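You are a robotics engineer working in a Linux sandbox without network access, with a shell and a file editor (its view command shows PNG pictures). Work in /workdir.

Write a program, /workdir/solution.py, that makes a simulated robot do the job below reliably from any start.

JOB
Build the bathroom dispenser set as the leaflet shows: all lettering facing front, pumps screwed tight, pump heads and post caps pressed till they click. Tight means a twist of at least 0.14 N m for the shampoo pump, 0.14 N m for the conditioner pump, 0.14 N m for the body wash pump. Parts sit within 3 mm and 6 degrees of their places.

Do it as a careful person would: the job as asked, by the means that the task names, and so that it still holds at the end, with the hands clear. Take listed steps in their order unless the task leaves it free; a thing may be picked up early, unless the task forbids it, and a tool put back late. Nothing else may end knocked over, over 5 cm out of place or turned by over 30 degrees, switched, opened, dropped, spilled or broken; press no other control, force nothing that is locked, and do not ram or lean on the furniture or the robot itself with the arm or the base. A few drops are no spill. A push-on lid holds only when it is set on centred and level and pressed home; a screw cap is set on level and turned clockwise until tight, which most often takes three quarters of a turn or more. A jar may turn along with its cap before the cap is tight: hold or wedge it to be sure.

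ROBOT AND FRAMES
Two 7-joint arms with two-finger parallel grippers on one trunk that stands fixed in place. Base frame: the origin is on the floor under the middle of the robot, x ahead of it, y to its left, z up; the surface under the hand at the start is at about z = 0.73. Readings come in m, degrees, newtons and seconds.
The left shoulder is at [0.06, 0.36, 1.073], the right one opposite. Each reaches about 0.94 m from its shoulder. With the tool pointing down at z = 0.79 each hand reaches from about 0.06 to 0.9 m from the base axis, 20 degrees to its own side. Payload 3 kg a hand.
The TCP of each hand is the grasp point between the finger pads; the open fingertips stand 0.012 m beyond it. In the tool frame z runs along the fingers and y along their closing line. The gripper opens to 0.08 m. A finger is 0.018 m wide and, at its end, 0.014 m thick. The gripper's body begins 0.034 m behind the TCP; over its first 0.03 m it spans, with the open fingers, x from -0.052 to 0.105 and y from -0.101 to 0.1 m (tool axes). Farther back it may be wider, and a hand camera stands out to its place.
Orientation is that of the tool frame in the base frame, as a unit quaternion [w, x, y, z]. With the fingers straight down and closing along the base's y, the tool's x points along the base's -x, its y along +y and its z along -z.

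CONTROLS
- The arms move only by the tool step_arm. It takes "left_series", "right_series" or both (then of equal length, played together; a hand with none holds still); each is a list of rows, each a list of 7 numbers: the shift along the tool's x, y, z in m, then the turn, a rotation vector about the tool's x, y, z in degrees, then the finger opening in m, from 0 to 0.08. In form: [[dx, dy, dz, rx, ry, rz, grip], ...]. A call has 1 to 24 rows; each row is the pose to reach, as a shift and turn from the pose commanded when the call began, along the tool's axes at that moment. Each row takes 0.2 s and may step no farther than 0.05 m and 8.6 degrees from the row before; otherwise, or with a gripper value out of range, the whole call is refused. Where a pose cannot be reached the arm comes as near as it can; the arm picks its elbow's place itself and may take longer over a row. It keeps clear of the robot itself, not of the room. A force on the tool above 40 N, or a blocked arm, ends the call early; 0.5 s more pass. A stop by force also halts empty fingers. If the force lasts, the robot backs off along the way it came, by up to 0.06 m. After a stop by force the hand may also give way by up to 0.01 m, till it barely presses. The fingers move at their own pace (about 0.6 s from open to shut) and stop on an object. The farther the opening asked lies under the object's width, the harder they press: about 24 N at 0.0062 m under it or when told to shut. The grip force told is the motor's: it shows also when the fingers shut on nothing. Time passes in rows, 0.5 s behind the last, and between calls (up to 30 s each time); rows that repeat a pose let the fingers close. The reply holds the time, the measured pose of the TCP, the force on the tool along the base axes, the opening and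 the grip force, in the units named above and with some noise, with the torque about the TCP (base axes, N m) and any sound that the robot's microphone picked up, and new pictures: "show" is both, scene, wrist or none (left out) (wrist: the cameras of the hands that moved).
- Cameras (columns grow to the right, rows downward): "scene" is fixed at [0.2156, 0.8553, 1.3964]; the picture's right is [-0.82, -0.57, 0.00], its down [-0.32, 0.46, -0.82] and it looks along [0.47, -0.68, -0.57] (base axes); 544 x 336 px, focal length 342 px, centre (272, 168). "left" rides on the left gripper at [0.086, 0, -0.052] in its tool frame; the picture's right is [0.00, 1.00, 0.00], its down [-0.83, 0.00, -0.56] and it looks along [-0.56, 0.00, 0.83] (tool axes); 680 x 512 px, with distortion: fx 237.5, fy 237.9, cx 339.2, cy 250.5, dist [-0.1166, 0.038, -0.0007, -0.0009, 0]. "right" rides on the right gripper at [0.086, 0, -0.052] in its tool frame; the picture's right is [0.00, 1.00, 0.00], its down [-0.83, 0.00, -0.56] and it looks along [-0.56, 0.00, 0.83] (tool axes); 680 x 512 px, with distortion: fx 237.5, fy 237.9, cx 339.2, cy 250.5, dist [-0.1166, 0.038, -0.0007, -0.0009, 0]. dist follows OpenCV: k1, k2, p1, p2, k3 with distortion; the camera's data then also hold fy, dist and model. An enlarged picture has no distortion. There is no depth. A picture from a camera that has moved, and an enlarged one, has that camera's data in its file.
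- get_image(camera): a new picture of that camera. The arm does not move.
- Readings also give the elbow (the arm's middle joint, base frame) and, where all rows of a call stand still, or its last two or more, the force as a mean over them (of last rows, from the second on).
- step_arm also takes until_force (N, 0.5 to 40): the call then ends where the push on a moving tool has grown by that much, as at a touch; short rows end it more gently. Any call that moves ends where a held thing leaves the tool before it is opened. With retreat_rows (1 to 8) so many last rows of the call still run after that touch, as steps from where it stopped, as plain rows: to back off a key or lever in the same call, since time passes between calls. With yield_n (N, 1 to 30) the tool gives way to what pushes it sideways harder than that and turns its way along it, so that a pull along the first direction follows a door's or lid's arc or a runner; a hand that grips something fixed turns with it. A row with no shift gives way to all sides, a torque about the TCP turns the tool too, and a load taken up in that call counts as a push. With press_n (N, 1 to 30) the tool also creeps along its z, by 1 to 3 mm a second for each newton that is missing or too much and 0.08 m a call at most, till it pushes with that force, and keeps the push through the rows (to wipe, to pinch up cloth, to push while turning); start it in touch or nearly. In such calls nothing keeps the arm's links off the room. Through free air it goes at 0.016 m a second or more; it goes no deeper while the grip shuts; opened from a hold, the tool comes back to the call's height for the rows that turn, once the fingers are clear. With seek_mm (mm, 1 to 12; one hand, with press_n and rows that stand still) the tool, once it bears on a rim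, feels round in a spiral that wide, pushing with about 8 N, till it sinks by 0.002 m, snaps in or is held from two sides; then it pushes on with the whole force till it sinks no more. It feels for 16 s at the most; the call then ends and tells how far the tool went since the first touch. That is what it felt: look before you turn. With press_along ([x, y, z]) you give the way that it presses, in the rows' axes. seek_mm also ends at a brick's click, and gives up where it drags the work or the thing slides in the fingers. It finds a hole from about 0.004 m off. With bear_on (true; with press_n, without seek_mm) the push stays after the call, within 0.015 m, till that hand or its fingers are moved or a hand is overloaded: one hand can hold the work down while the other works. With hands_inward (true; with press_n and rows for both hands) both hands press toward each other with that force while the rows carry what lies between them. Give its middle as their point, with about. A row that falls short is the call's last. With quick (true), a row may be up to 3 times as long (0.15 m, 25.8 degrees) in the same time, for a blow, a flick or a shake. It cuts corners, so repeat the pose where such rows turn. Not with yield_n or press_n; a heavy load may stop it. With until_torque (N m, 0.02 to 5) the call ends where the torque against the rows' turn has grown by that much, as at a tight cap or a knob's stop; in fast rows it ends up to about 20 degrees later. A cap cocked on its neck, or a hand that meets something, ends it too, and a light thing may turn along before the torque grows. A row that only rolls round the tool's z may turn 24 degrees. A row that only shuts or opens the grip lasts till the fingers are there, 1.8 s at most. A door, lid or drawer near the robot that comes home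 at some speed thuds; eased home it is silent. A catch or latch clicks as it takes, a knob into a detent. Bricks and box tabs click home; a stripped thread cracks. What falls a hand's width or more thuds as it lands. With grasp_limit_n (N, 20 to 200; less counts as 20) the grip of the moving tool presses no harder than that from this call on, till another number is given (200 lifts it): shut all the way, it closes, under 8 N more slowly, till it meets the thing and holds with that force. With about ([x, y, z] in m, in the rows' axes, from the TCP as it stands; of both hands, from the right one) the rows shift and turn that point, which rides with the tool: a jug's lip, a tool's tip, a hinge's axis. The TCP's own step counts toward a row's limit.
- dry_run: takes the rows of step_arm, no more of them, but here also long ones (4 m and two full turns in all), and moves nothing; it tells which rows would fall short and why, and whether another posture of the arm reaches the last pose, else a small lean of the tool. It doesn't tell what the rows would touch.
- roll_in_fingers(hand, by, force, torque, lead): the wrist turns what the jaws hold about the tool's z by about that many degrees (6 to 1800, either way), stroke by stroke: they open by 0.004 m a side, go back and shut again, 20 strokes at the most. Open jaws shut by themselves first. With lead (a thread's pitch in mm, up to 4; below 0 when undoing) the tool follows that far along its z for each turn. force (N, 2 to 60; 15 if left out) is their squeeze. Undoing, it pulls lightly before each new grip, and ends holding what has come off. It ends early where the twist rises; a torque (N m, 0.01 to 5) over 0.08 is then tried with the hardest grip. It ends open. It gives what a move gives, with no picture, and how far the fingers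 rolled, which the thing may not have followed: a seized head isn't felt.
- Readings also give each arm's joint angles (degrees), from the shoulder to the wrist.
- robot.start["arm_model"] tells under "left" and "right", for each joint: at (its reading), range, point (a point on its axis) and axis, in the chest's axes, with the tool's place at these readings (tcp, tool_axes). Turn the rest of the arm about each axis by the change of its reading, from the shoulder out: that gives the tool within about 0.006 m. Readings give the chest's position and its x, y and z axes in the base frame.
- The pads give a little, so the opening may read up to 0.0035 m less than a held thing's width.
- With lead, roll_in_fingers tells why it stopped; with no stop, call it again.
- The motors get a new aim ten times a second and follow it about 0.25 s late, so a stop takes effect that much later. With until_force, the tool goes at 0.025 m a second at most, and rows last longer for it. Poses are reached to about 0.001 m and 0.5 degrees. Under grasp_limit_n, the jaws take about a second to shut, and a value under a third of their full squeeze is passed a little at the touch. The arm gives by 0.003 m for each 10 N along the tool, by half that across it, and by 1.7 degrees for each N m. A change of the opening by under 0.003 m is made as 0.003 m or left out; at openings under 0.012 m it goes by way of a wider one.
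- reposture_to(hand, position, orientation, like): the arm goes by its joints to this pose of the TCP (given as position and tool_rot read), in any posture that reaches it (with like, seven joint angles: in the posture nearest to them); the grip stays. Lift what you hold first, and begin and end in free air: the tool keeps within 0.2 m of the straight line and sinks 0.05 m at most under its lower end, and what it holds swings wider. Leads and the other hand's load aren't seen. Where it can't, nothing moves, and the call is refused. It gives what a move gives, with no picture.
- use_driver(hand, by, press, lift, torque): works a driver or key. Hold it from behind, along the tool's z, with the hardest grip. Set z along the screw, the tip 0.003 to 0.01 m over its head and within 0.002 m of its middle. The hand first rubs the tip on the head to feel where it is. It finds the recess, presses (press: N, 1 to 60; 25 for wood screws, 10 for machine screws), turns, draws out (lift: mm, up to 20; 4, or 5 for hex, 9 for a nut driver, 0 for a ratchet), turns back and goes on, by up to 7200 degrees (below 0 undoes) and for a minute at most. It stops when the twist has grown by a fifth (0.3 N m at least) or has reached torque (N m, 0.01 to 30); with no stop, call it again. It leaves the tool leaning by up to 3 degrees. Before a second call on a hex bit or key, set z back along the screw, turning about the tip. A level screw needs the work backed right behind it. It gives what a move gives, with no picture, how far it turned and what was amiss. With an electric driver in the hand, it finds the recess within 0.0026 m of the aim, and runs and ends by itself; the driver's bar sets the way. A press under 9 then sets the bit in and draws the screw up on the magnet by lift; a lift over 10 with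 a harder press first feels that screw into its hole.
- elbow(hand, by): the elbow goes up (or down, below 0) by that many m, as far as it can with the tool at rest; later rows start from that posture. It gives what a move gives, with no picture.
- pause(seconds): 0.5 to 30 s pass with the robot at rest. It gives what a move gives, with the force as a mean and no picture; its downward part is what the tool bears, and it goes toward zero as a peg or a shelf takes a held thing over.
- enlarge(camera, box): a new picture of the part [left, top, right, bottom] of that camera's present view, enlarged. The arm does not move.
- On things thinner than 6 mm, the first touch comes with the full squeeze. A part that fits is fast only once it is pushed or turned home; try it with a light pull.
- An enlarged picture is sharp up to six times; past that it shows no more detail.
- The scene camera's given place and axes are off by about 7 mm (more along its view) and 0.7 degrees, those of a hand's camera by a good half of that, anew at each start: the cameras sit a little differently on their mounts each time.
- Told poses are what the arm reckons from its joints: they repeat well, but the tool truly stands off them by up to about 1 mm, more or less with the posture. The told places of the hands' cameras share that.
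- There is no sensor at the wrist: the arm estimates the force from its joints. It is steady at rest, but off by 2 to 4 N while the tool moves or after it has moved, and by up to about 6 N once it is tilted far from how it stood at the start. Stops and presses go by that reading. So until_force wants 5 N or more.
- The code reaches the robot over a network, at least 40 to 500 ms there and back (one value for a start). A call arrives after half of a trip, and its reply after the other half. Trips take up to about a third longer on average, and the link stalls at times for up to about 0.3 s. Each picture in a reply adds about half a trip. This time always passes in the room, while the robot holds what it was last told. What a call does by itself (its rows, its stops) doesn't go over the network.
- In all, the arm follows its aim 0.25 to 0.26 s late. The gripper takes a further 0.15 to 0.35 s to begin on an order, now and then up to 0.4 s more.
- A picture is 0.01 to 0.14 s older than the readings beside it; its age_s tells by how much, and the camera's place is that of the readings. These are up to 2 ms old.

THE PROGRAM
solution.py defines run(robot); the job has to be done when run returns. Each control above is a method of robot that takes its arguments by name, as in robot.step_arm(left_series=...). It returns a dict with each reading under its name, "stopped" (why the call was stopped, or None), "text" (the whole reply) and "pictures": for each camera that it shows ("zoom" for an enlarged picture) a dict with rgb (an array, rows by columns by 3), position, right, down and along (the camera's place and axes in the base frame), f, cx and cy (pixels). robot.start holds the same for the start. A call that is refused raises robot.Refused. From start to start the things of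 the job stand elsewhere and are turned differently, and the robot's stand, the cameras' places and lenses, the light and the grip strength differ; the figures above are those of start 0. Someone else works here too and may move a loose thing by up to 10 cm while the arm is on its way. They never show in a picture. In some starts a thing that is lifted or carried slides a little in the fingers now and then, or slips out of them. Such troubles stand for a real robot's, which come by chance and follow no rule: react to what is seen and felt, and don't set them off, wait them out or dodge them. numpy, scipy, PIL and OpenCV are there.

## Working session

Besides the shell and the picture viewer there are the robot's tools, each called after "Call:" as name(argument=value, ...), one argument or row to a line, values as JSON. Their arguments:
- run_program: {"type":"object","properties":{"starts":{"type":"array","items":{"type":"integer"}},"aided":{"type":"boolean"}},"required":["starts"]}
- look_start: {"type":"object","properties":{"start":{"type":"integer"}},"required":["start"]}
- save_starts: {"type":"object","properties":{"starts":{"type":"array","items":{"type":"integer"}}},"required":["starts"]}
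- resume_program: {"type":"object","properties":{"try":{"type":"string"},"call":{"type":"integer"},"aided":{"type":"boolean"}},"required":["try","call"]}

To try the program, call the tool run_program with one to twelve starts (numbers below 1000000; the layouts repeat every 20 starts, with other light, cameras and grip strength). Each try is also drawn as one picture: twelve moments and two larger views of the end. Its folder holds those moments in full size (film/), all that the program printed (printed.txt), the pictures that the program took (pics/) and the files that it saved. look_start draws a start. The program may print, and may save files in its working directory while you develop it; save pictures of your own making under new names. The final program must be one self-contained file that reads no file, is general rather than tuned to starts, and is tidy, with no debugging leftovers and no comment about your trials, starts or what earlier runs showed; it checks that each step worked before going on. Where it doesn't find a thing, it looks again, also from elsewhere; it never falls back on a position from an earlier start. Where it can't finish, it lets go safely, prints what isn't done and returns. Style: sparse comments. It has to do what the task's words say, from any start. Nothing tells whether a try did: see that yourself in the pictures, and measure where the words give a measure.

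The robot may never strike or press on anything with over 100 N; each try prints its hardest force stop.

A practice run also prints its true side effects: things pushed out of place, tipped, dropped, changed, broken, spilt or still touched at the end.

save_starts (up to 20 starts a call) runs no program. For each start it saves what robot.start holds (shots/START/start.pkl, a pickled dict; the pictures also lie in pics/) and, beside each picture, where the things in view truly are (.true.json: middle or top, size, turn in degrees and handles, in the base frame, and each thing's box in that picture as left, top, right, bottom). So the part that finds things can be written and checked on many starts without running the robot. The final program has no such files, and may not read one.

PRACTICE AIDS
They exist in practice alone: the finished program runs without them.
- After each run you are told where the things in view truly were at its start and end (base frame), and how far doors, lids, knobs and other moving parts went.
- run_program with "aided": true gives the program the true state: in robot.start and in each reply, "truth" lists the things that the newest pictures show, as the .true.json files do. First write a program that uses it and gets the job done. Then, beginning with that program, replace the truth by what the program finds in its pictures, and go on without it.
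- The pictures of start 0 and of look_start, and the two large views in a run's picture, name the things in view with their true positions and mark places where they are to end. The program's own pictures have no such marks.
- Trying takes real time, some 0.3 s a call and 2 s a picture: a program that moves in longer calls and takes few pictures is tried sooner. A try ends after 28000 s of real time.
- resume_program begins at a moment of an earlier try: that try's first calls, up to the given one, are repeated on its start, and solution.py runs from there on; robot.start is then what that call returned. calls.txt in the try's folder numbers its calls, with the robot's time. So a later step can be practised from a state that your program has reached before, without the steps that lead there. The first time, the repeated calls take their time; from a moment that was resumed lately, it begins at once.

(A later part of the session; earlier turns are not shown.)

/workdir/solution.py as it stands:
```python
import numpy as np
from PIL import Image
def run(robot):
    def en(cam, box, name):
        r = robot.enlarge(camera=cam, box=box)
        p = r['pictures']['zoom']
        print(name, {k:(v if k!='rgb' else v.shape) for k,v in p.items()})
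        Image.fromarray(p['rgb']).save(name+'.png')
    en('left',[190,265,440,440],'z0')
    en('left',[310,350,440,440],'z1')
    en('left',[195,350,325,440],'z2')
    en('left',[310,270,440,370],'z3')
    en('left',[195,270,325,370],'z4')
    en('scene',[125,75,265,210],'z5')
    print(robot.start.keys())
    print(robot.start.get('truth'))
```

View /workdir/pics/leaf.png

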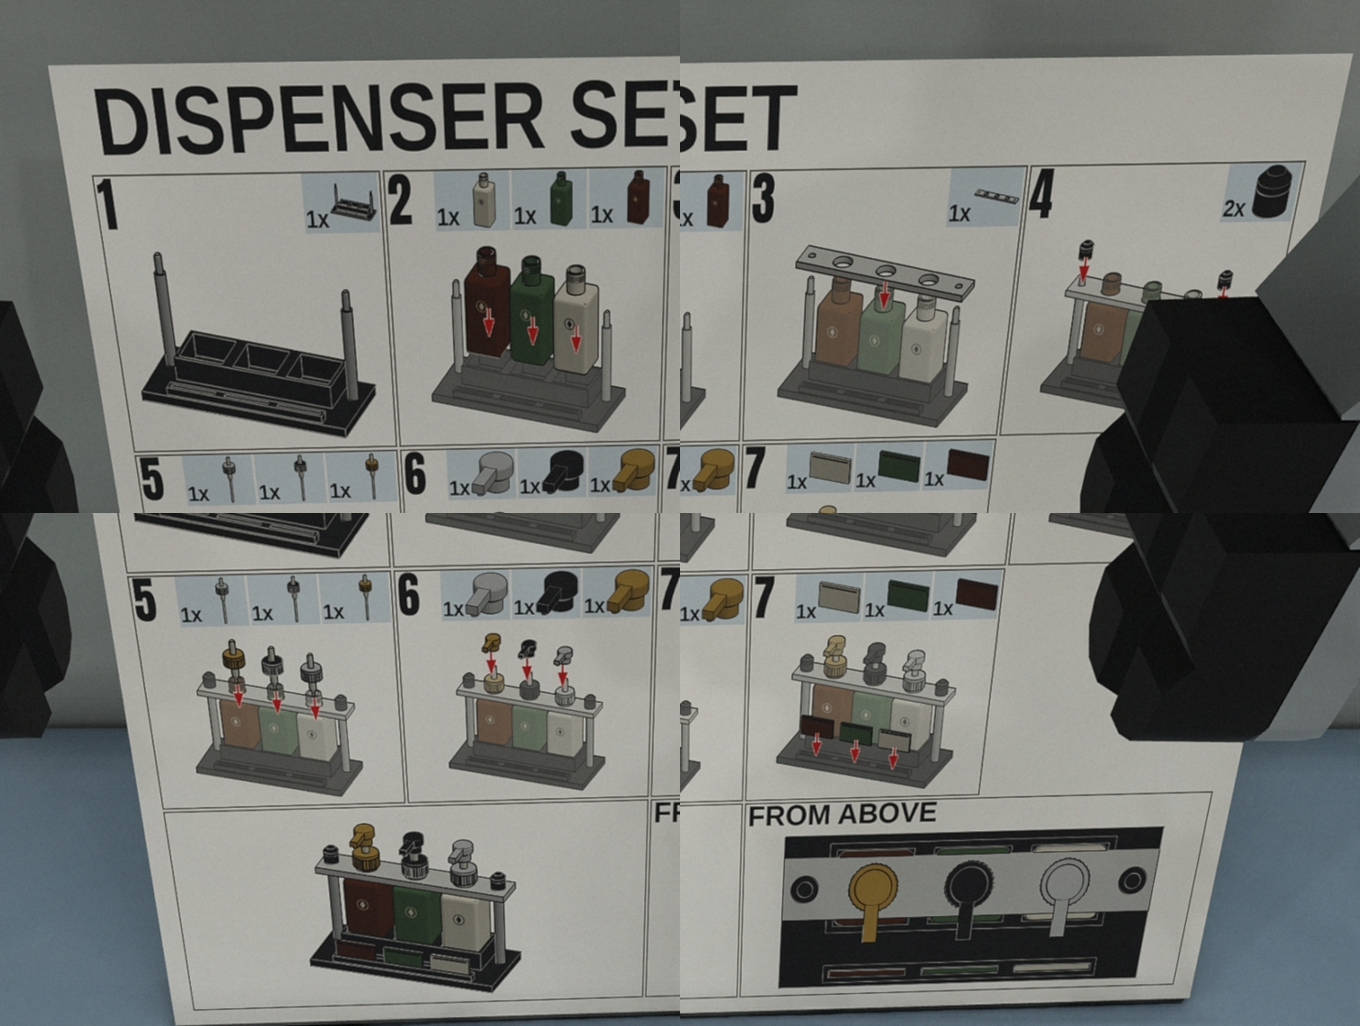

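View /workdir/pics/scenes1.png

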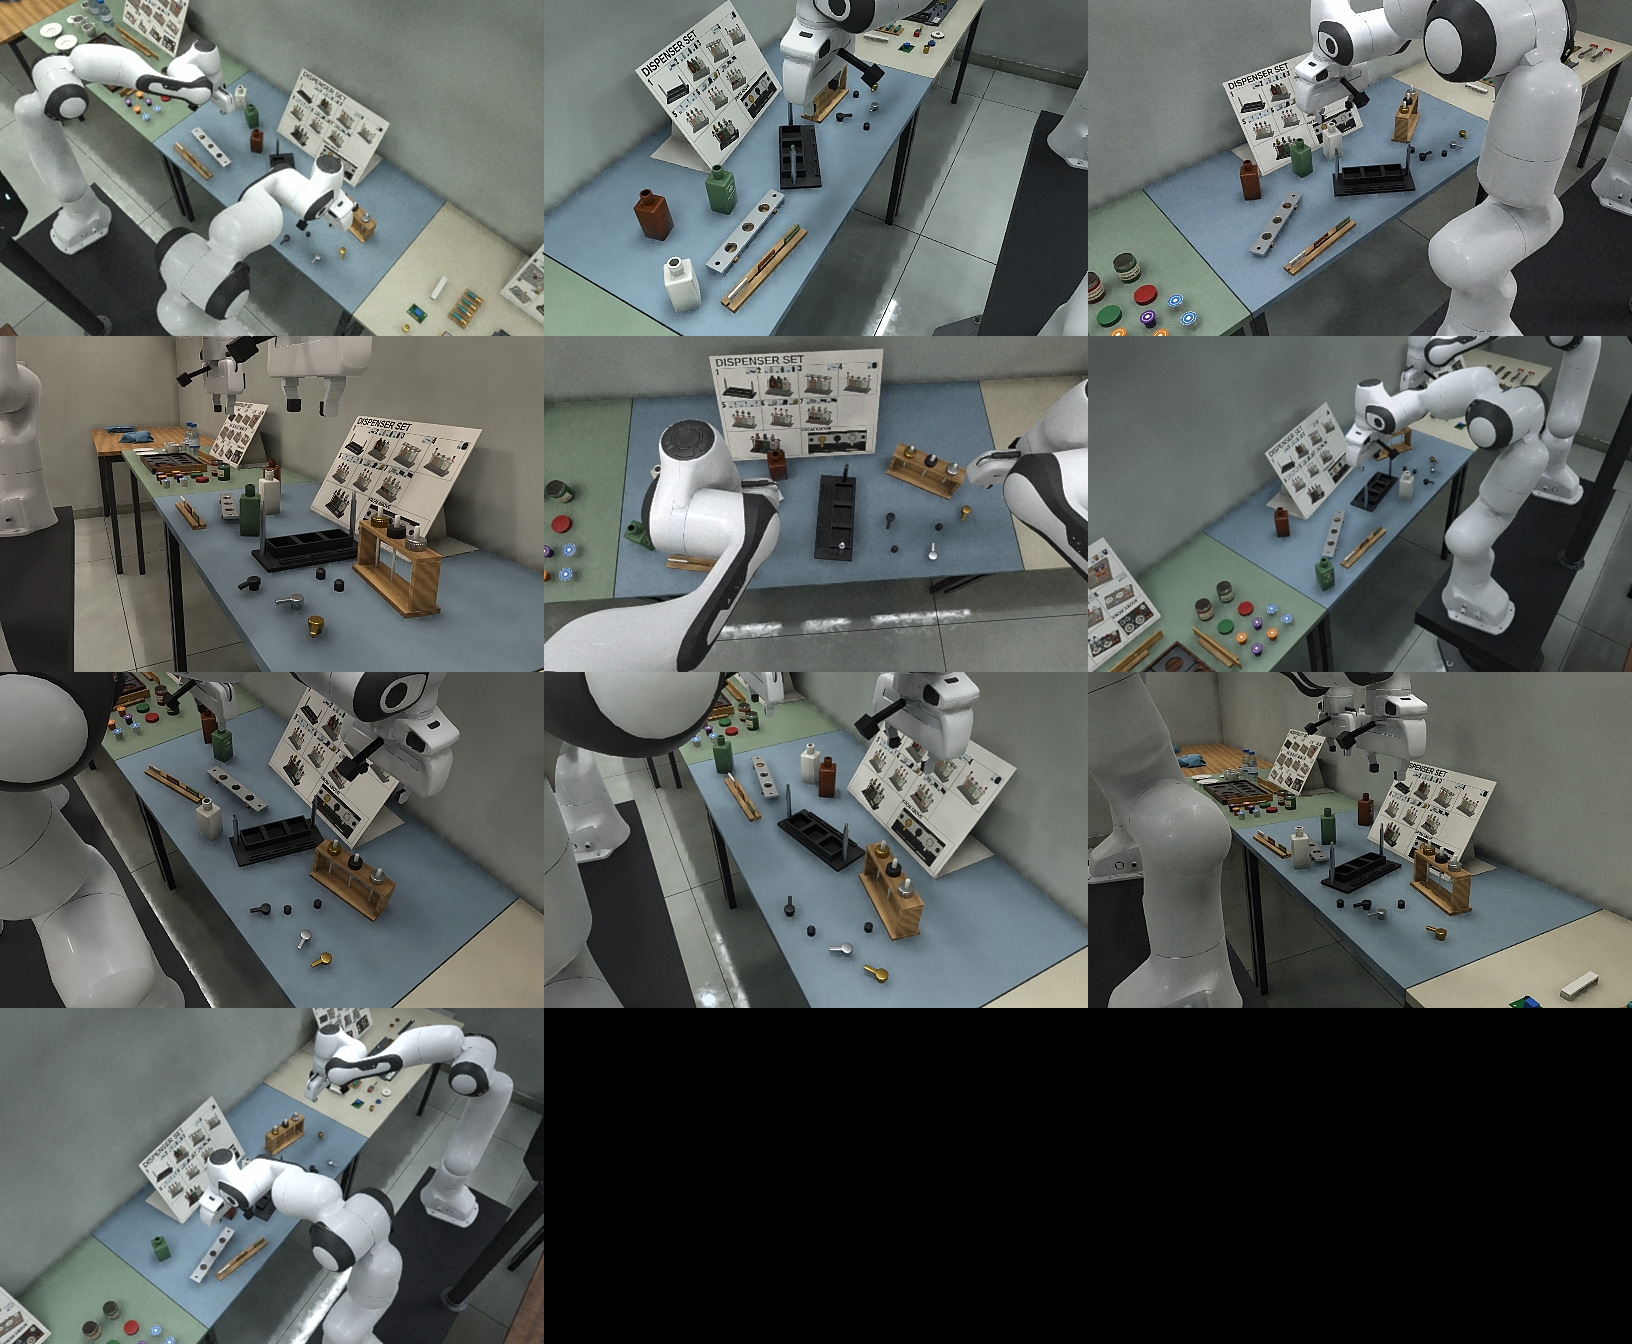

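```bash
mkdir -p /workdir/dev && cd /workdir/dev && cat > x_base.py <<'E'
import numpy as np, pickle, time
from scipy.spatial.transform import Rotation as Rot
from PIL import Image
import cv2

def Rz(a): return Rot.from_euler('z', a, degrees=True).as_matrix()
def Ry(a): return Rot.from_euler('y', a, degrees=True).as_matrix()
def Rx(a): return Rot.from_euler('x', a, degrees=True).as_matrix()
DOWN = np.diag([-1.,1,-1])
def tool(yaw, pitch=0): return Rz(yaw) @ Ry(pitch) @ DOWN
CAM = np.array([0.086,0,-0.052])
class X:
    def __init__(s, robot):
        s.r = robot; s.st = robot.start; s.n=0
        s.grip={h:0.08 if s.st[h+'_gripper_width']>0.075 else 0.0 for h in('left','right')}
        s.truth={}
        s.note(s.st)
    def note(s, r):
        s.st = r
        for t in r.get('truth') or []:
            s.truth[t['name']]=t
        return r
    def pose(s,h):
        q=s.st[h+'_tool_rot']
        return np.array(s.st[h+'_position']), Rot.from_quat([q[1],q[2],q[3],q[0]]).as_matrix()
    def move(s,h,p,R=None,grip=None,step=0.04,**kw):
        if grip is not None: s.grip[h]=grip
        for _ in range(4):
            p0,R0=s.pose(h)
            if R is None: R=R0
            d=R0.T@(np.array(p)-p0); w=Rot.from_matrix(R0.T@R).as_rotvec(degrees=True)
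            n=int(max(1,np.ceil(np.linalg.norm(d)/step),np.ceil(np.linalg.norm(w)/8)))
            rows=[[*(d*k/n),*(w*k/n),s.grip[h]] for k in range(1,min(n,24)+1)]
            r=s.note(s.r.step_arm(**{h+'_series':[[float(v) for v in r] for r in rows]},**kw))
            if r['stopped']: print('stopped',r['stopped']); break
            if n<=24: break
        return r
    def snap(s,h,name,P=None,rad=0.1):
        if P is None:
            r=s.note(s.r.get_image(camera=h)); pic=r['pictures'][h]
        else:
            c=s.r.start['pictures'][h]
            p,R=s.pose(h)
            A=R@np.array([[0,1,0],[-.8279,0,-.561],[-.561,0,.8279]]).T
            q=A.T@(np.array(P)-p-R@CAM)
            uv=cv2.projectPoints(q[None],np.zeros(3),np.zeros(3),np.array([[c['f'],0,c['cx']],[0,c['fy'],c['cy']],[0,0,1]]),np.array(c['dist']))[0].ravel()
            w=c['f']*rad/q[2]
            box=[max(0,uv[0]-w),max(0,uv[1]-w*.75),min(680,uv[0]+w),min(512,uv[1]+w*.75)]
            r=s.note(s.r.enlarge(camera=h,box=[int(b) for b in box])); pic=r['pictures']['zoom']
        pic=dict(pic); pic['tool']=s.pose(h); pic['truth']=r.get('truth'); pic['hand']=h; pic['joints']=s.st.get(h+'_joint angles')
        pickle.dump(pic,open(name+'.pkl','wb'))
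        Image.fromarray(pic['rgb']).save(name+'.png')
        return pic
    def view(s,h,P,yaw,pitch,dist,off=12):
        """camera at dist from P; P lies off degrees above the optical axis"""
        R=tool(yaw,pitch)
        a=np.radians(34.1-off)
        d=R@np.array([-np.sin(a),0,np.cos(a)])
        p=np.array(P)-d*dist-R@CAM
        r=s.move(h,p,R)
        print(h,np.round(p,3),yaw,pitch,'err',np.round((s.pose(h)[0]-p)*1000,2),np.round(Rot.from_matrix(s.pose(h)[1].T@R).as_rotvec(degrees=True),2),s.st[h+'_joint angles'])
E
cat > x1.py <<'E'
def run(robot):
    x=X(robot); T=x.truth
    t0=time.time()
    x.move('right',[0.45,-0.45,1.08])
    S=np.array([0.662,0.017,0.76])
    for i,(yaw,pitch) in enumerate([(0,20),(-45,0),(-84,-25),(-84,20),(-130,0),(45,0),(96,0)]):
        if i==5: x.view('left',S,-20,0,0.32)
        x.view('left',S,yaw,pitch,0.32)
        x.snap('left',f'stand{i}',S,0.16)
        x.snap('left',f'full{i}')
    print(x.st['text'])
    x.view('left',[0.72,0.38,0.75],0,20,0.3); x.snap('left','bar0',[0.72,0.38,0.75],0.15)
    x.view('left',[0.72,0.38,0.75],0,-25,0.3); x.snap('left','bar1',[0.72,0.38,0.75],0.15)
    x.view('left',[0.592,0.31,0.75],0,20,0.3); x.snap('left','pl0',[0.592,0.31,0.75],0.15)
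    x.view('left',[0.592,0.31,0.75],0,-20,0.25); x.snap('left','pl1',[0.592,0.31,0.75],0.15)
    x.view('left',[0.592,0.31,0.75],0,25,0.25,off=30); x.snap('left','pl2',[0.592,0.31,0.75],0.15)
    B=[0.559,0.572,0.79]
    x.view('left',B,0,0,0.3)
    x.view('left',B,22,-25,0.3); x.snap('left','b0',B,0.1)
    x.view('left',B,112,-25,0.3); x.snap('left','b1',B,0.1)
    x.view('left',B,0,20,0.25); x.snap('left','b2',B,0.07)
    x.move('left',[0.45,0.45,1.08],tool(0))
    P=[0.798,-0.193,0.806]
    x.view('right',P,17,-35,0.3); x.snap('right','p0',P,0.13)
    x.view('right',P,17,10,0.3); x.snap('right','p1',P,0.13)
    P=[0.622,-0.089,0.74]
    x.view('right',P,60,0,0.25); x.snap('right','h0',P,0.05)
    P=[0.652,-0.248,0.74]
    x.view('right',P,0,20,0.2); x.snap('right','h1',P,0.05)
    x.view('right',P,60,-30,0.2); x.snap('right','h2',P,0.05)
    P=[0.712,-0.186,0.74]
    x.view('right',P,20,-30,0.2); x.snap('right','c0',P,0.04)
    print('wall',time.time()-t0)
E
cat x_base.py x1.py > ../solution.py
```

```text
(no output)
```

Call:
run_program(
  starts=[0],
  aided=true,
)

```text
start 0: the program crashed; ended at 4 s after 3 calls; force stops 0; side effects: none; picture: runs/003_start0/film.png
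truly, at the start (base frame, m): dispenser stand middle [0.662, 0.017, 0.794], turned -174.0 degrees; shampoo bottle middle [0.559, 0.572, 0.791], turned 22.0 degrees; shampoo name plate middle [0.592, 0.309, 0.748], turned -83.0 degrees; conditioner bottle middle [0.753, 0.161, 0.791], turned 62.0 degrees; conditioner name plate middle [0.602, 0.228, 0.748], turned -83.0 degrees; body wash bottle middle [0.813, 0.582, 0.791], turned -77.0 degrees; body wash name plate middle [0.582, 0.391, 0.748], turned -83.0 degrees; lock bar middle [0.723, 0.38, 0.746], turned -77.0 degrees; shampoo pump middle [0.782, -0.137, 0.806], turned -73.0 degrees; shampoo pump head middle [0.652, -0.248, 0.74], turned -107.0 degrees; conditioner pump middle [0.798, -0.193, 0.806], turned -73.0 degrees; conditioner pump head middle [0.622, -0.089, 0.74], turned -111.0 degrees; body wash pump middle [0.815, -0.249, 0.806], turned -73.0 degrees; body wash pump head middle [0.547, -0.153, 0.74], turned -24.0 degrees; post cap middle [0.712, -0.186, 0.739], turned -58.0 degrees; post cap middle [0.716, -0.076, 0.739], turned -90.0 degrees
truly, at the end (base frame, m): dispenser stand middle [0.662, 0.017, 0.794], turned -174.0 degrees; shampoo bottle middle [0.559, 0.572, 0.791], turned 22.0 degrees; shampoo name plate middle [0.592, 0.309, 0.748], turned -83.0 degrees; conditioner bottle middle [0.753, 0.161, 0.791], turned 62.0 degrees; conditioner name plate middle [0.602, 0.228, 0.748], turned -83.0 degrees; body wash bottle middle [0.813, 0.582, 0.791], turned -77.0 degrees; body wash name plate middle [0.582, 0.391, 0.748], turned -83.0 degrees; lock bar middle [0.723, 0.38, 0.746], turned -77.0 degrees; shampoo pump middle [0.782, -0.137, 0.806], turned -73.0 degrees; shampoo pump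 head middle [0.652, -0.248, 0.74], turned -107.0 degrees; conditioner pump middle [0.798, -0.193, 0.806], turned -73.0 degrees; conditioner pump head middle [0.622, -0.089, 0.74], turned -111.0 degrees; body wash pump middle [0.815, -0.249, 0.806], turned -73.0 degrees; body wash pump head middle [0.547, -0.153, 0.74], turned -24.0 degrees; post cap middle [0.712, -0.186, 0.739], turned -58.0 degrees; post cap middle [0.716, -0.076, 0.739], turned -90.0 degrees
left [0.713 0.017 1.002] 0 20 err [-5.7  13.1   4.49] [0.11 1.24 0.02] [22.3, 63.8, 8.4, 25.5, 0.9, 107.8, 27.3]
Traceback (most recent call last):
  File "solution.py", line 70, in run
    x.snap('left',f'stand{i}',S,0.16)
    ~~~~~~^^^^^^^^^^^^^^^^^^^^^^^^^^^
  File "solution.py", line 50, in snap
    pic=dict(pic); pic['tool']=s.pose(h); pic['truth']=r.get('truth'); pic['hand']=h; pic['joints']=s.st.get(h+'_joint angles')
                               ~~~~~~^^^
  File "solution.py", line 24, in pose
    q=s.st[h+'_tool_rot']
      ~~~~^^^^^^^^^^^^^^^
KeyError: 'left_tool_rot'
```

```bash
cd /workdir/dev; cat ../runs/003_start0/calls.txt | cut -c1-600; python3 - <<'E'
import pickle,numpy as np
for i in [0,1,3,7,16]:
    d=pickle.load(open(f'/workdir/shots/{i}/start.pkl','rb'))
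    print(i,d['chest position'],d['left_position'],d['right_position'],d['left_tool_rot'],d['left_joint angles'],d['right_joint angles'],d['arm_model']['left']['point'][0],d['pictures']['left']['f'],d['pictures']['right']['f'],d['pictures']['left']['dist'],d['pictures']['left']['rgb'].shape)
import json
for i in range(20):
    d=pickle.load(open(f'/workdir/shots/{i}/start.pkl','rb'))
    t=json.load(open(f'/workdir/shots/{i}/pics/000_left.true.json'))['things']
    print(i,d['left_position'],d['right_position'],min(x['foot_top_z'][0] for x in t),d['pictures']['left']['f'],d['pictures']['right']['f'],d['pictures']['left']['cx'],d['pictures']['left']['dist'])
E
```

```text
1 1.8 s step_arm
2 3.9 s step_arm
3 4.0 s enlarge
0 [-0.0001, -0.0, 1.0729] [0.6361, 0.2148, 1.0901] [0.5084, -0.2334, 1.0198] [0.0, 0.0, 1.0, 0.0] [10.1, 7.3, 4.2, 106.5, -0.6, 66.3, 14.5] [10.3, -10.3, 5.3, 138.3, 1.2, 52.0, 14.9] [0.06, 0.36, 0.0] 237.5 237.5 [-0.1166  0.038  -0.0007 -0.0009  0.    ] (512, 680, 3)
1 [0.0001, 0.0001, 1.0729] [0.616, 0.1147, 1.0055] [0.4609, -0.332, 1.0088] [0.0, 0.001, 1.0, 0.0] [18.9, 13.9, 5.2, 110.3, -1.5, 55.9, 24.8] [-0.1, -20.7, 4.1, 150.4, 1.9, 50.3, 2.5] [0.06, 0.36, 0.0] 237.5 237.5 [-0.1166  0.038  -0.0007 -0.0009  0.    ] (512, 680, 3)
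3 [0.0001, -0.0001, 1.073] [0.557, 0.0326, 1.0686] [0.4745, -0.403, 1.0029] [0.0, 0.0, 1.0, 0.0] [28.9, 8.3, 4.7, 108.4, -0.8, 63.3, 33.9] [-7.4, -17.3, 1.4, 148.3, 0.6, 49.0, -6.4] [0.06, 0.36, 0.0] 237.5 237.5 [-0.1166  0.038  -0.0007 -0.0009  0.    ] (512, 680, 3)
7 [-0.0001, -0.0001, 1.073] [0.5477, 0.1549, 1.0029] [0.5725, -0.3651, 1.0453] [0.0, 0.0, 1.0, 0.0] [16.0, 1.5, 6.8, 127.4, -0.2, 51.2, 22.9] [-0.9, -4.3, 0.3, 127.7, 0.0, 56.7, -0.6] [0.06, 0.36, 0.0] 237.5 237.5 [-0.1166  0.038  -0.0007 -0.0009  0.    ] (512, 680, 3)
16 [-0.0001, -0.0, 1.073] [0.4798, 0.069, 1.0136] [0.5691, -0.384, 1.083] [-0.001, 0.0, 1.0, 0.0] [30.3, -2.3, 4.4, 130.3, 0.3, 52.0, 34.6] [-3.3, -7.0, 0.6, 124.9, 0.0, 61.9, -2.8] [0.06, 0.36, 0.0] 237.5 237.5 [-0.1166  0.038  -0.0007 -0.0009  0.    ] (512, 680, 3)
0 [0.6361, 0.2148, 1.0901] [0.5084, -0.2334, 1.0198] 0.73 237.5 237.5 339.2 [-0.1166  0.038  -0.0007 -0.0009  0.    ]
1 [0.616, 0.1147, 1.0055] [0.4609, -0.332, 1.0088] 0.73 237.5 237.5 339.2 [-0.1166  0.038  -0.0007 -0.0009  0.    ]
2 [0.532, 0.1557, 1.0098] [0.6236, -0.2229, 1.0932] 0.73 237.5 237.5 339.2 [-0.1166  0.038  -0.0007 -0.0009  0.    ]
3 [0.557, 0.0326, 1.0686] [0.4745, -0.403, 1.0029] 0.73 237.5 237.5 339.2 [-0.1166  0.038  -0.0007 -0.0009  0.    ]
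4 [0.406, 0.0594, 1.0548] [0.5483, -0.277, 1.0473] 0.73 237.5 237.5 339.2 [-0.1166  0.038  -0.0007 -0.0009  0.    ]
5 [0.4533, 0.2688, 1.0039] [0.5763, -0.1932, 1.0601] 0.73 237.5 237.5 339.2 [-0.1166  0.038  -0.0007 -0.0009  0.    ]
6 [0.5259, 0.2993, 1.0527] [0.5287, -0.2292, 1.0736] 0.73 237.5 237.5 339.2 [-0.1166  0.038  -0.0007 -0.0009  0.    ]
7 [0.5477, 0.1549, 1.0029] [0.5725, -0.3651, 1.0453] 0.73 237.5 237.5 339.2 [-0.1166  0.038  -0.0007 -0.0009  0.    ]
8 [0.5513, 0.1341, 1.0491] [0.4589, -0.2338, 1.064] 0.73 237.5 237.5 339.2 [-0.1166  0.038  -0.0007 -0.0009  0.    ]
9 [0.6166, 0.3129, 1.0191] [0.6011, -0.2521, 1.0932] 0.73 237.5 237.5 339.2 [-0.1166  0.038  -0.0007 -0.0009  0.    ]
10 [0.6229, 0.2429, 1.009] [0.5281, -0.3441, 1.0215] 0.73 237.5 237.5 339.2 [-0.1166  0.038  -0.0007 -0.0009  0.    ]
11 [0.5581, 0.1546, 1.0403] [0.5879, -0.337, 1.0063] 0.73 237.5 237.5 339.2 [-0.1166  0.038  -0.0007 -0.0009  0.    ]
12 [0.5763, 0.266, 1.0467] [0.5708, -0.162, 1.0733] 0.73 237.5 237.5 339.2 [-0.1166  0.038  -0.0007 -0.0009  0.    ]
13 [0.5318, 0.193, 1.0246] [0.4871, -0.316, 1.0563] 0.73 237.5 237.5 339.2 [-0.1166  0.038  -0.0007 -0.0009  0.    ]
14 [0.6045, 0.2378, 1.0464] [0.6123, -0.3051, 1.0835] 0.73 237.5 237.5 339.2 [-0.1166  0.038  -0.0007 -0.0009  0.    ]
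15 [0.4989, 0.2661, 1.0416] [0.5963, -0.1948, 1.0703] 0.73 237.5 237.5 339.2 [-0.1166  0.038  -0.0007 -0.0009  0.    ]
16 [0.4798, 0.069, 1.0136] [0.5691, -0.384, 1.083] 0.73 237.5 237.5 339.2 [-0.1166  0.038  -0.0007 -0.0009  0.    ]
17 [0.5039, 0.2834, 1.0444] [0.6168, -0.1301, 1.0933] 0.73 237.5 237.5 339.2 [-0.1166  0.038  -0.0007 -0.0009  0.    ]
18 [0.6325, 0.1933, 1.0573] [0.4869, -0.2743, 1.0882] 0.73 237.5 237.5 339.2 [-0.1166  0.038  -0.0007 -0.0009  0.    ]
19 [0.5786, 0.3116, 0.9966] [0.6109, -0.2855, 1.057] 0.73 237.5 237.5 339.2 [-0.1166  0.038  -0.0007 -0.0009  0.    ]
```

```bash
cd /workdir/dev; python3 - <<'E'
import re
s=open('x_base.py').read()
s=s.replace("        s.st = r\n        for t","        s.st = {**s.st, **r}\n        for t")
s=s.replace("""        r=s.move(h,p,R)
        print(h""","""        r=s.move(h,p,R)
        if np.linalg.norm(s.pose(h)[0]-p)>0.003: print(r['text'][:300])
        print(h""")
open('x_base.py','w').write(s)
s=open('x1.py').read()
s=s.replace("[(0,20),(-45,0),(-84,-25),(-84,20),(-130,0),(45,0),(96,0)]","[(-20,5),(-45,0),(-84,-25),(-84,10),(-130,0),(20,0),(-20,-25)]")
s=s.replace("[0.72,0.38,0.75],0,20,0.3","[0.72,0.38,0.75],0,15,0.25")
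open('x1.py','w').write(s)
E
cat x_base.py x1.py > ../solution.py
```

```text
(no output)
```

Call:
run_program(
  starts=[0],
  aided=true,
)

```text
start 0: the program ran to its end; ended at 66 s after 53 calls; force stops 0; side effects: none; picture: runs/004_start0/film.png
truly, at the start (base frame, m): dispenser stand middle [0.662, 0.017, 0.794], turned -174.0 degrees; shampoo bottle middle [0.559, 0.572, 0.791], turned 22.0 degrees; shampoo name plate middle [0.592, 0.309, 0.748], turned -83.0 degrees; conditioner bottle middle [0.753, 0.161, 0.791], turned 62.0 degrees; conditioner name plate middle [0.602, 0.228, 0.748], turned -83.0 degrees; body wash bottle middle [0.813, 0.582, 0.791], turned -77.0 degrees; body wash name plate middle [0.582, 0.391, 0.748], turned -83.0 degrees; lock bar middle [0.723, 0.38, 0.746], turned -77.0 degrees; shampoo pump middle [0.782, -0.137, 0.806], turned -73.0 degrees; shampoo pump head middle [0.652, -0.248, 0.74], turned -107.0 degrees; conditioner pump middle [0.798, -0.193, 0.806], turned -73.0 degrees; conditioner pump head middle [0.622, -0.089, 0.74], turned -111.0 degrees; body wash pump middle [0.815, -0.249, 0.806], turned -73.0 degrees; body wash pump head middle [0.547, -0.153, 0.74], turned -24.0 degrees; post cap middle [0.712, -0.186, 0.739], turned -58.0 degrees; post cap middle [0.716, -0.076, 0.739], turned -90.0 degrees
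truly, at the end (base frame, m): dispenser stand middle [0.662, 0.017, 0.794], turned -174.0 degrees; shampoo bottle middle [0.559, 0.572, 0.791], turned 22.0 degrees; shampoo name plate middle [0.592, 0.309, 0.748], turned -83.0 degrees; conditioner bottle middle [0.753, 0.161, 0.791], turned 62.0 degrees; conditioner name plate middle [0.602, 0.228, 0.748], turned -83.0 degrees; body wash bottle middle [0.813, 0.582, 0.791], turned -77.0 degrees; body wash name plate middle [0.582, 0.391, 0.748], turned -83.0 degrees; lock bar middle [0.723, 0.38, 0.746], turned -77.0 degrees; shampoo pump middle [0.782, -0.137, 0.806], turned -73.0 degrees; shampoo pump head middle [0.652, -0.248, 0.74], turned -107.0 degrees; conditioner pump middle [0.798, -0.193, 0.806], turned -73.0 degrees; conditioner pump head middle [0.622, -0.089, 0.74], turned -111.0 degrees; body wash pump middle [0.815, -0.249, 0.806], turned -73.0 degrees; body wash pump head middle [0.547, -0.153, 0.74], turned -24.0 degrees; post cap middle [0.712, -0.186, 0.739], turned -58.0 degrees; post cap middle [0.716, -0.076, 0.739], turned -90.0 degrees
.6, 32.4, 25.8, 85.8, -15.0, 64.8, -95.0]
left [0.63  0.029 1.004] -20 0 err [0.42 0.14 0.31] [ 0.34 -0.06  0.42] [20.9, 23.0, 10.7, 97.3, -5.2, 60.1, 13.7]
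left [0.63  0.005 1.004] 20 0 err [ 0.22 -0.64 -0.29] [ 0.27 -0.19 -0.3 ] [27.1, 25.1, 5.7, 93.8, -2.7, 61.4, 53.3]
left [0.536 0.063 0.967] -20 -25 err [-0.22  0.5  -0.25] [-0.07  0.36  0.18] [25.1, 4.0, 5.2, 139.8, -22.6, 12.1, 31.4]
taken
left [0.759 0.38  0.926] 0 15 err [ 0.19 -0.7  -1.3 ] [-0.08 -0.06 -0.24] [0.7, 46.1, -3.2, 68.7, 1.9, 80.3, -2.8]
left [0.6   0.38  0.943] 0 -25 err [-0.26 -0.1   1.07] [ 0.14 -0.18  0.09] [0.9, 4.2, -2.4, 144.8, 5.4, 6.2, -6.5]
left [0.644 0.31  0.972] 0 20 err [ 0.16 -0.1   0.18] [0.21 0.19 0.15] [5.3, 24.0, -0.9, 97.8, 1.6, 78.0, 3.9]
left [0.523 0.31  0.916] 0 -20 err [-0.69  0.2   0.36] [-0.36  0.15 -0.05] [5.4, -2.0, -1.0, 156.2, -12.0, 5.8, 16.0]
left [0.737 0.31  0.9  ] 0 25 err [ 1.15 -0.9   0.02] [ 0.09 -0.07  0.14] [4.0, 53.1, -0.3, 59.7, 1.7, 92.3, 3.6]
left [0.532 0.572 1.016] 0 0 err [ 1.57 -0.3  -0.86] [ 0.11 -0.34 -0.23] [-12.6, -1.0, -11.3, 128.5, -0.5, 52.7, -23.9]
left [0.448 0.527 0.983] 22 -25 err [-1.08  1.29 -0.83] [-0.29  0.23  0.15] [-18.8, -21.0, -6.1, 165.4, -4.1, 10.4, 1.1]
left [0.604 0.461 0.983] 112 -25 err [1.11 0.72 0.37] [ 0.42 -0.21 -0.06] [25.6, 13.1, -31.0, 117.6, -19.5, 60.6, 117.9]
left [0.613 0.572 0.962] 0 20 err [-0.97  0.1   0.75] [ 0.36 -0.04 -0.05] [-4.0, 25.8, -17.3, 98.2, 0.1, 75.7, -21.0]
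right [ 0.653 -0.237  0.976] 17 -35 err [ 0.09 -0.07 -0.08] [ 0.35 -0.25  0.  ] [11.6, 9.9, 4.4, 134.9, 32.1, 0.6, -33.5]
time_s: 55.0
left_position: [0.451, 0.449, 1.0791]
left_tool_rot: [0.001, -0.003, 1.0, 0.0]
left_wrist_force: [1.1, 1.0, -0.8]
left_torque: [-0.15, 0.19, 0.27]
left_gripper_width: 0.08
left_gripper_force: 0.1
left_joint angles: [0.8, -26.8, -12.6, 144.1, -6.4, 62.2, -7.3]
left_elbow: [-0.011, 0.3788
right [ 0.81  -0.189  1.033] 17 10 err [-9.82 -3.54 -2.99] [-0.31  2.88 -0.2 ] [16.4, 58.7, -10.4, 32.2, 7.8, 96.6, -6.0]
right [ 0.618 -0.096  0.92 ] 60 0 err [-1.07 -0.12  0.07] [0. 0. 0.] [23.3, 22.0, 2.2, 112.1, -1.2, 45.8, -33.9]
right [ 0.708 -0.248  0.862] 0 20 err [0.4  0.8  0.71] [ 0.   -0.15  0.  ] [15.5, 45.6, -8.8, 79.3, 9.4, 75.7, 4.3]
right [ 0.623 -0.298  0.861] 60 -30 err [ 0.07 -0.14 -0.12] [-0.27 -0.04  0.11] [-23.5, 22.4, 28.8, 130.4, 49.0, 19.3, -103.4]
right [ 0.658 -0.206  0.861] 20 -30 err [-0.42 -1.99 -0.62] [ 0.25 -0.29 -0.17] [14.0, 27.1, 7.5, 125.6, 53.6, -3.8, -54.4]
wall 94.54767274856567
```

```bash
cd /workdir; cat runs/004_start0/printed.txt | head -70
```

```text
left [0.65  0.021 1.007] -20 5 err [0.57 0.07 0.34] [ 0.   -0.24  0.06] [20.6, 30.1, 11.4, 85.1, -5.0, 70.5, 12.7]
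left [0.638 0.041 1.004] -45 0 err [-0.48  0.08 -0.19] [ 0.09  0.21 -0.39] [15.9, 23.2, 15.0, 97.7, -6.8, 59.8, -12.3]
left [0.648 0.151 0.967] -84 -25 err [-0.44 -0.06 -0.05] [ 0.44 -0.04  0.13] [-10.7, 18.2, 27.7, 116.7, 23.5, 39.7, -85.9]
left [0.663 0.008 1.007] -84 10 err [-0.3  -0.36 -0.35] [-0.62  0.06  0.05] [20.1, 35.5, 16.6, 77.1, -17.2, 76.3, -44.2]
left [0.684 0.043 1.004] -130 0 err [-0.31  0.25  0.51] [ 0.41 -0.06 -0.31] [6.6, 32.4, 25.8, 85.8, -15.0, 64.8, -95.0]
left [0.63  0.029 1.004] -20 0 err [0.42 0.14 0.31] [ 0.34 -0.06  0.42] [20.9, 23.0, 10.7, 97.3, -5.2, 60.1, 13.7]
left [0.63  0.005 1.004] 20 0 err [ 0.22 -0.64 -0.29] [ 0.27 -0.19 -0.3 ] [27.1, 25.1, 5.7, 93.8, -2.7, 61.4, 53.3]
left [0.536 0.063 0.967] -20 -25 err [-0.22  0.5  -0.25] [-0.07  0.36  0.18] [25.1, 4.0, 5.2, 139.8, -22.6, 12.1, 31.4]
taken
left [0.759 0.38  0.926] 0 15 err [ 0.19 -0.7  -1.3 ] [-0.08 -0.06 -0.24] [0.7, 46.1, -3.2, 68.7, 1.9, 80.3, -2.8]
left [0.6   0.38  0.943] 0 -25 err [-0.26 -0.1   1.07] [ 0.14 -0.18  0.09] [0.9, 4.2, -2.4, 144.8, 5.4, 6.2, -6.5]
left [0.644 0.31  0.972] 0 20 err [ 0.16 -0.1   0.18] [0.21 0.19 0.15] [5.3, 24.0, -0.9, 97.8, 1.6, 78.0, 3.9]
left [0.523 0.31  0.916] 0 -20 err [-0.69  0.2   0.36] [-0.36  0.15 -0.05] [5.4, -2.0, -1.0, 156.2, -12.0, 5.8, 16.0]
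left [0.737 0.31  0.9  ] 0 25 err [ 1.15 -0.9   0.02] [ 0.09 -0.07  0.14] [4.0, 53.1, -0.3, 59.7, 1.7, 92.3, 3.6]
left [0.532 0.572 1.016] 0 0 err [ 1.57 -0.3  -0.86] [ 0.11 -0.34 -0.23] [-12.6, -1.0, -11.3, 128.5, -0.5, 52.7, -23.9]
left [0.448 0.527 0.983] 22 -25 err [-1.08  1.29 -0.83] [-0.29  0.23  0.15] [-18.8, -21.0, -6.1, 165.4, -4.1, 10.4, 1.1]
left [0.604 0.461 0.983] 112 -25 err [1.11 0.72 0.37] [ 0.42 -0.21 -0.06] [25.6, 13.1, -31.0, 117.6, -19.5, 60.6, 117.9]
left [0.613 0.572 0.962] 0 20 err [-0.97  0.1   0.75] [ 0.36 -0.04 -0.05] [-4.0, 25.8, -17.3, 98.2, 0.1, 75.7, -21.0]
right [ 0.653 -0.237  0.976] 17 -35 err [ 0.09 -0.07 -0.08] [ 0.35 -0.25  0.  ] [11.6, 9.9, 4.4, 134.9, 32.1, 0.6, -33.5]
time_s: 55.0
left_position: [0.451, 0.449, 1.0791]
left_tool_rot: [0.001, -0.003, 1.0, 0.0]
left_wrist_force: [1.1, 1.0, -0.8]
left_torque: [-0.15, 0.19, 0.27]
left_gripper_width: 0.08
left_gripper_force: 0.1
left_joint angles: [0.8, -26.8, -12.6, 144.1, -6.4, 62.2, -7.3]
left_elbow: [-0.011, 0.3788
right [ 0.81  -0.189  1.033] 17 10 err [-9.82 -3.54 -2.99] [-0.31  2.88 -0.2 ] [16.4, 58.7, -10.4, 32.2, 7.8, 96.6, -6.0]
right [ 0.618 -0.096  0.92 ] 60 0 err [-1.07 -0.12  0.07] [0. 0. 0.] [23.3, 22.0, 2.2, 112.1, -1.2, 45.8, -33.9]
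right [ 0.708 -0.248  0.862] 0 20 err [0.4  0.8  0.71] [ 0.   -0.15  0.  ] [15.5, 45.6, -8.8, 79.3, 9.4, 75.7, 4.3]
right [ 0.623 -0.298  0.861] 60 -30 err [ 0.07 -0.14 -0.12] [-0.27 -0.04  0.11] [-23.5, 22.4, 28.8, 130.4, 49.0, 19.3, -103.4]
right [ 0.658 -0.206  0.861] 20 -30 err [-0.42 -1.99 -0.62] [ 0.25 -0.29 -0.17] [14.0, 27.1, 7.5, 125.6, 53.6, -3.8, -54.4]
wall 94.54767274856567
```

```bash
cd /workdir/dev; cat > m.py <<'E'
#!/usr/bin/env python3
"""m.py out cols scale files... (suffix :r rotates 180)"""
import sys,numpy as np
from PIL import Image, ImageDraw
out,cols,sc=sys.argv[1],int(sys.argv[2]),float(sys.argv[3])
ims=[]
for f in sys.argv[4:]:
    r=f.endswith(':r'); f=f[:-2] if r else f
    im=Image.open(f).convert('RGB')
    if r: im=im.rotate(180)
    im=im.resize((int(im.width*sc),int(im.height*sc)),Image.LANCZOS)
    ImageDraw.Draw(im).text((3,3),f.split('/')[-1][:-4],fill=(255,255,0))
    ims.append(im)
w=max(i.width for i in ims);h=max(i.height for i in ims)
rows=-(-len(ims)//cols)
M=Image.new('RGB',(w*cols,h*rows))
for k,i in enumerate(ims): M.paste(i,(k%cols*w,k//cols*h))
M.save('/workdir/pics/'+out+'.png')
E
chmod +x m.py; R=../runs/004_start0; ./m.py a 2 1 $R/stand2.png:r $R/stand3.png:r $R/stand0.png:r $R/full3.png:r; ./m.py b 2 1 $R/bar0.png:r $R/bar1.png:r $R/pl1.png:r $R/pl2.png:r;  ./m.py c 3 0.8 $R/b0.png:r $R/b1.png:r $R/b2.png:r $R/p0.png:r $R/p1.png:r $R/h0.png:r $R/h1.png:r $R/h2.png:r $R/c0.png:r
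```

```text
(no output)
```

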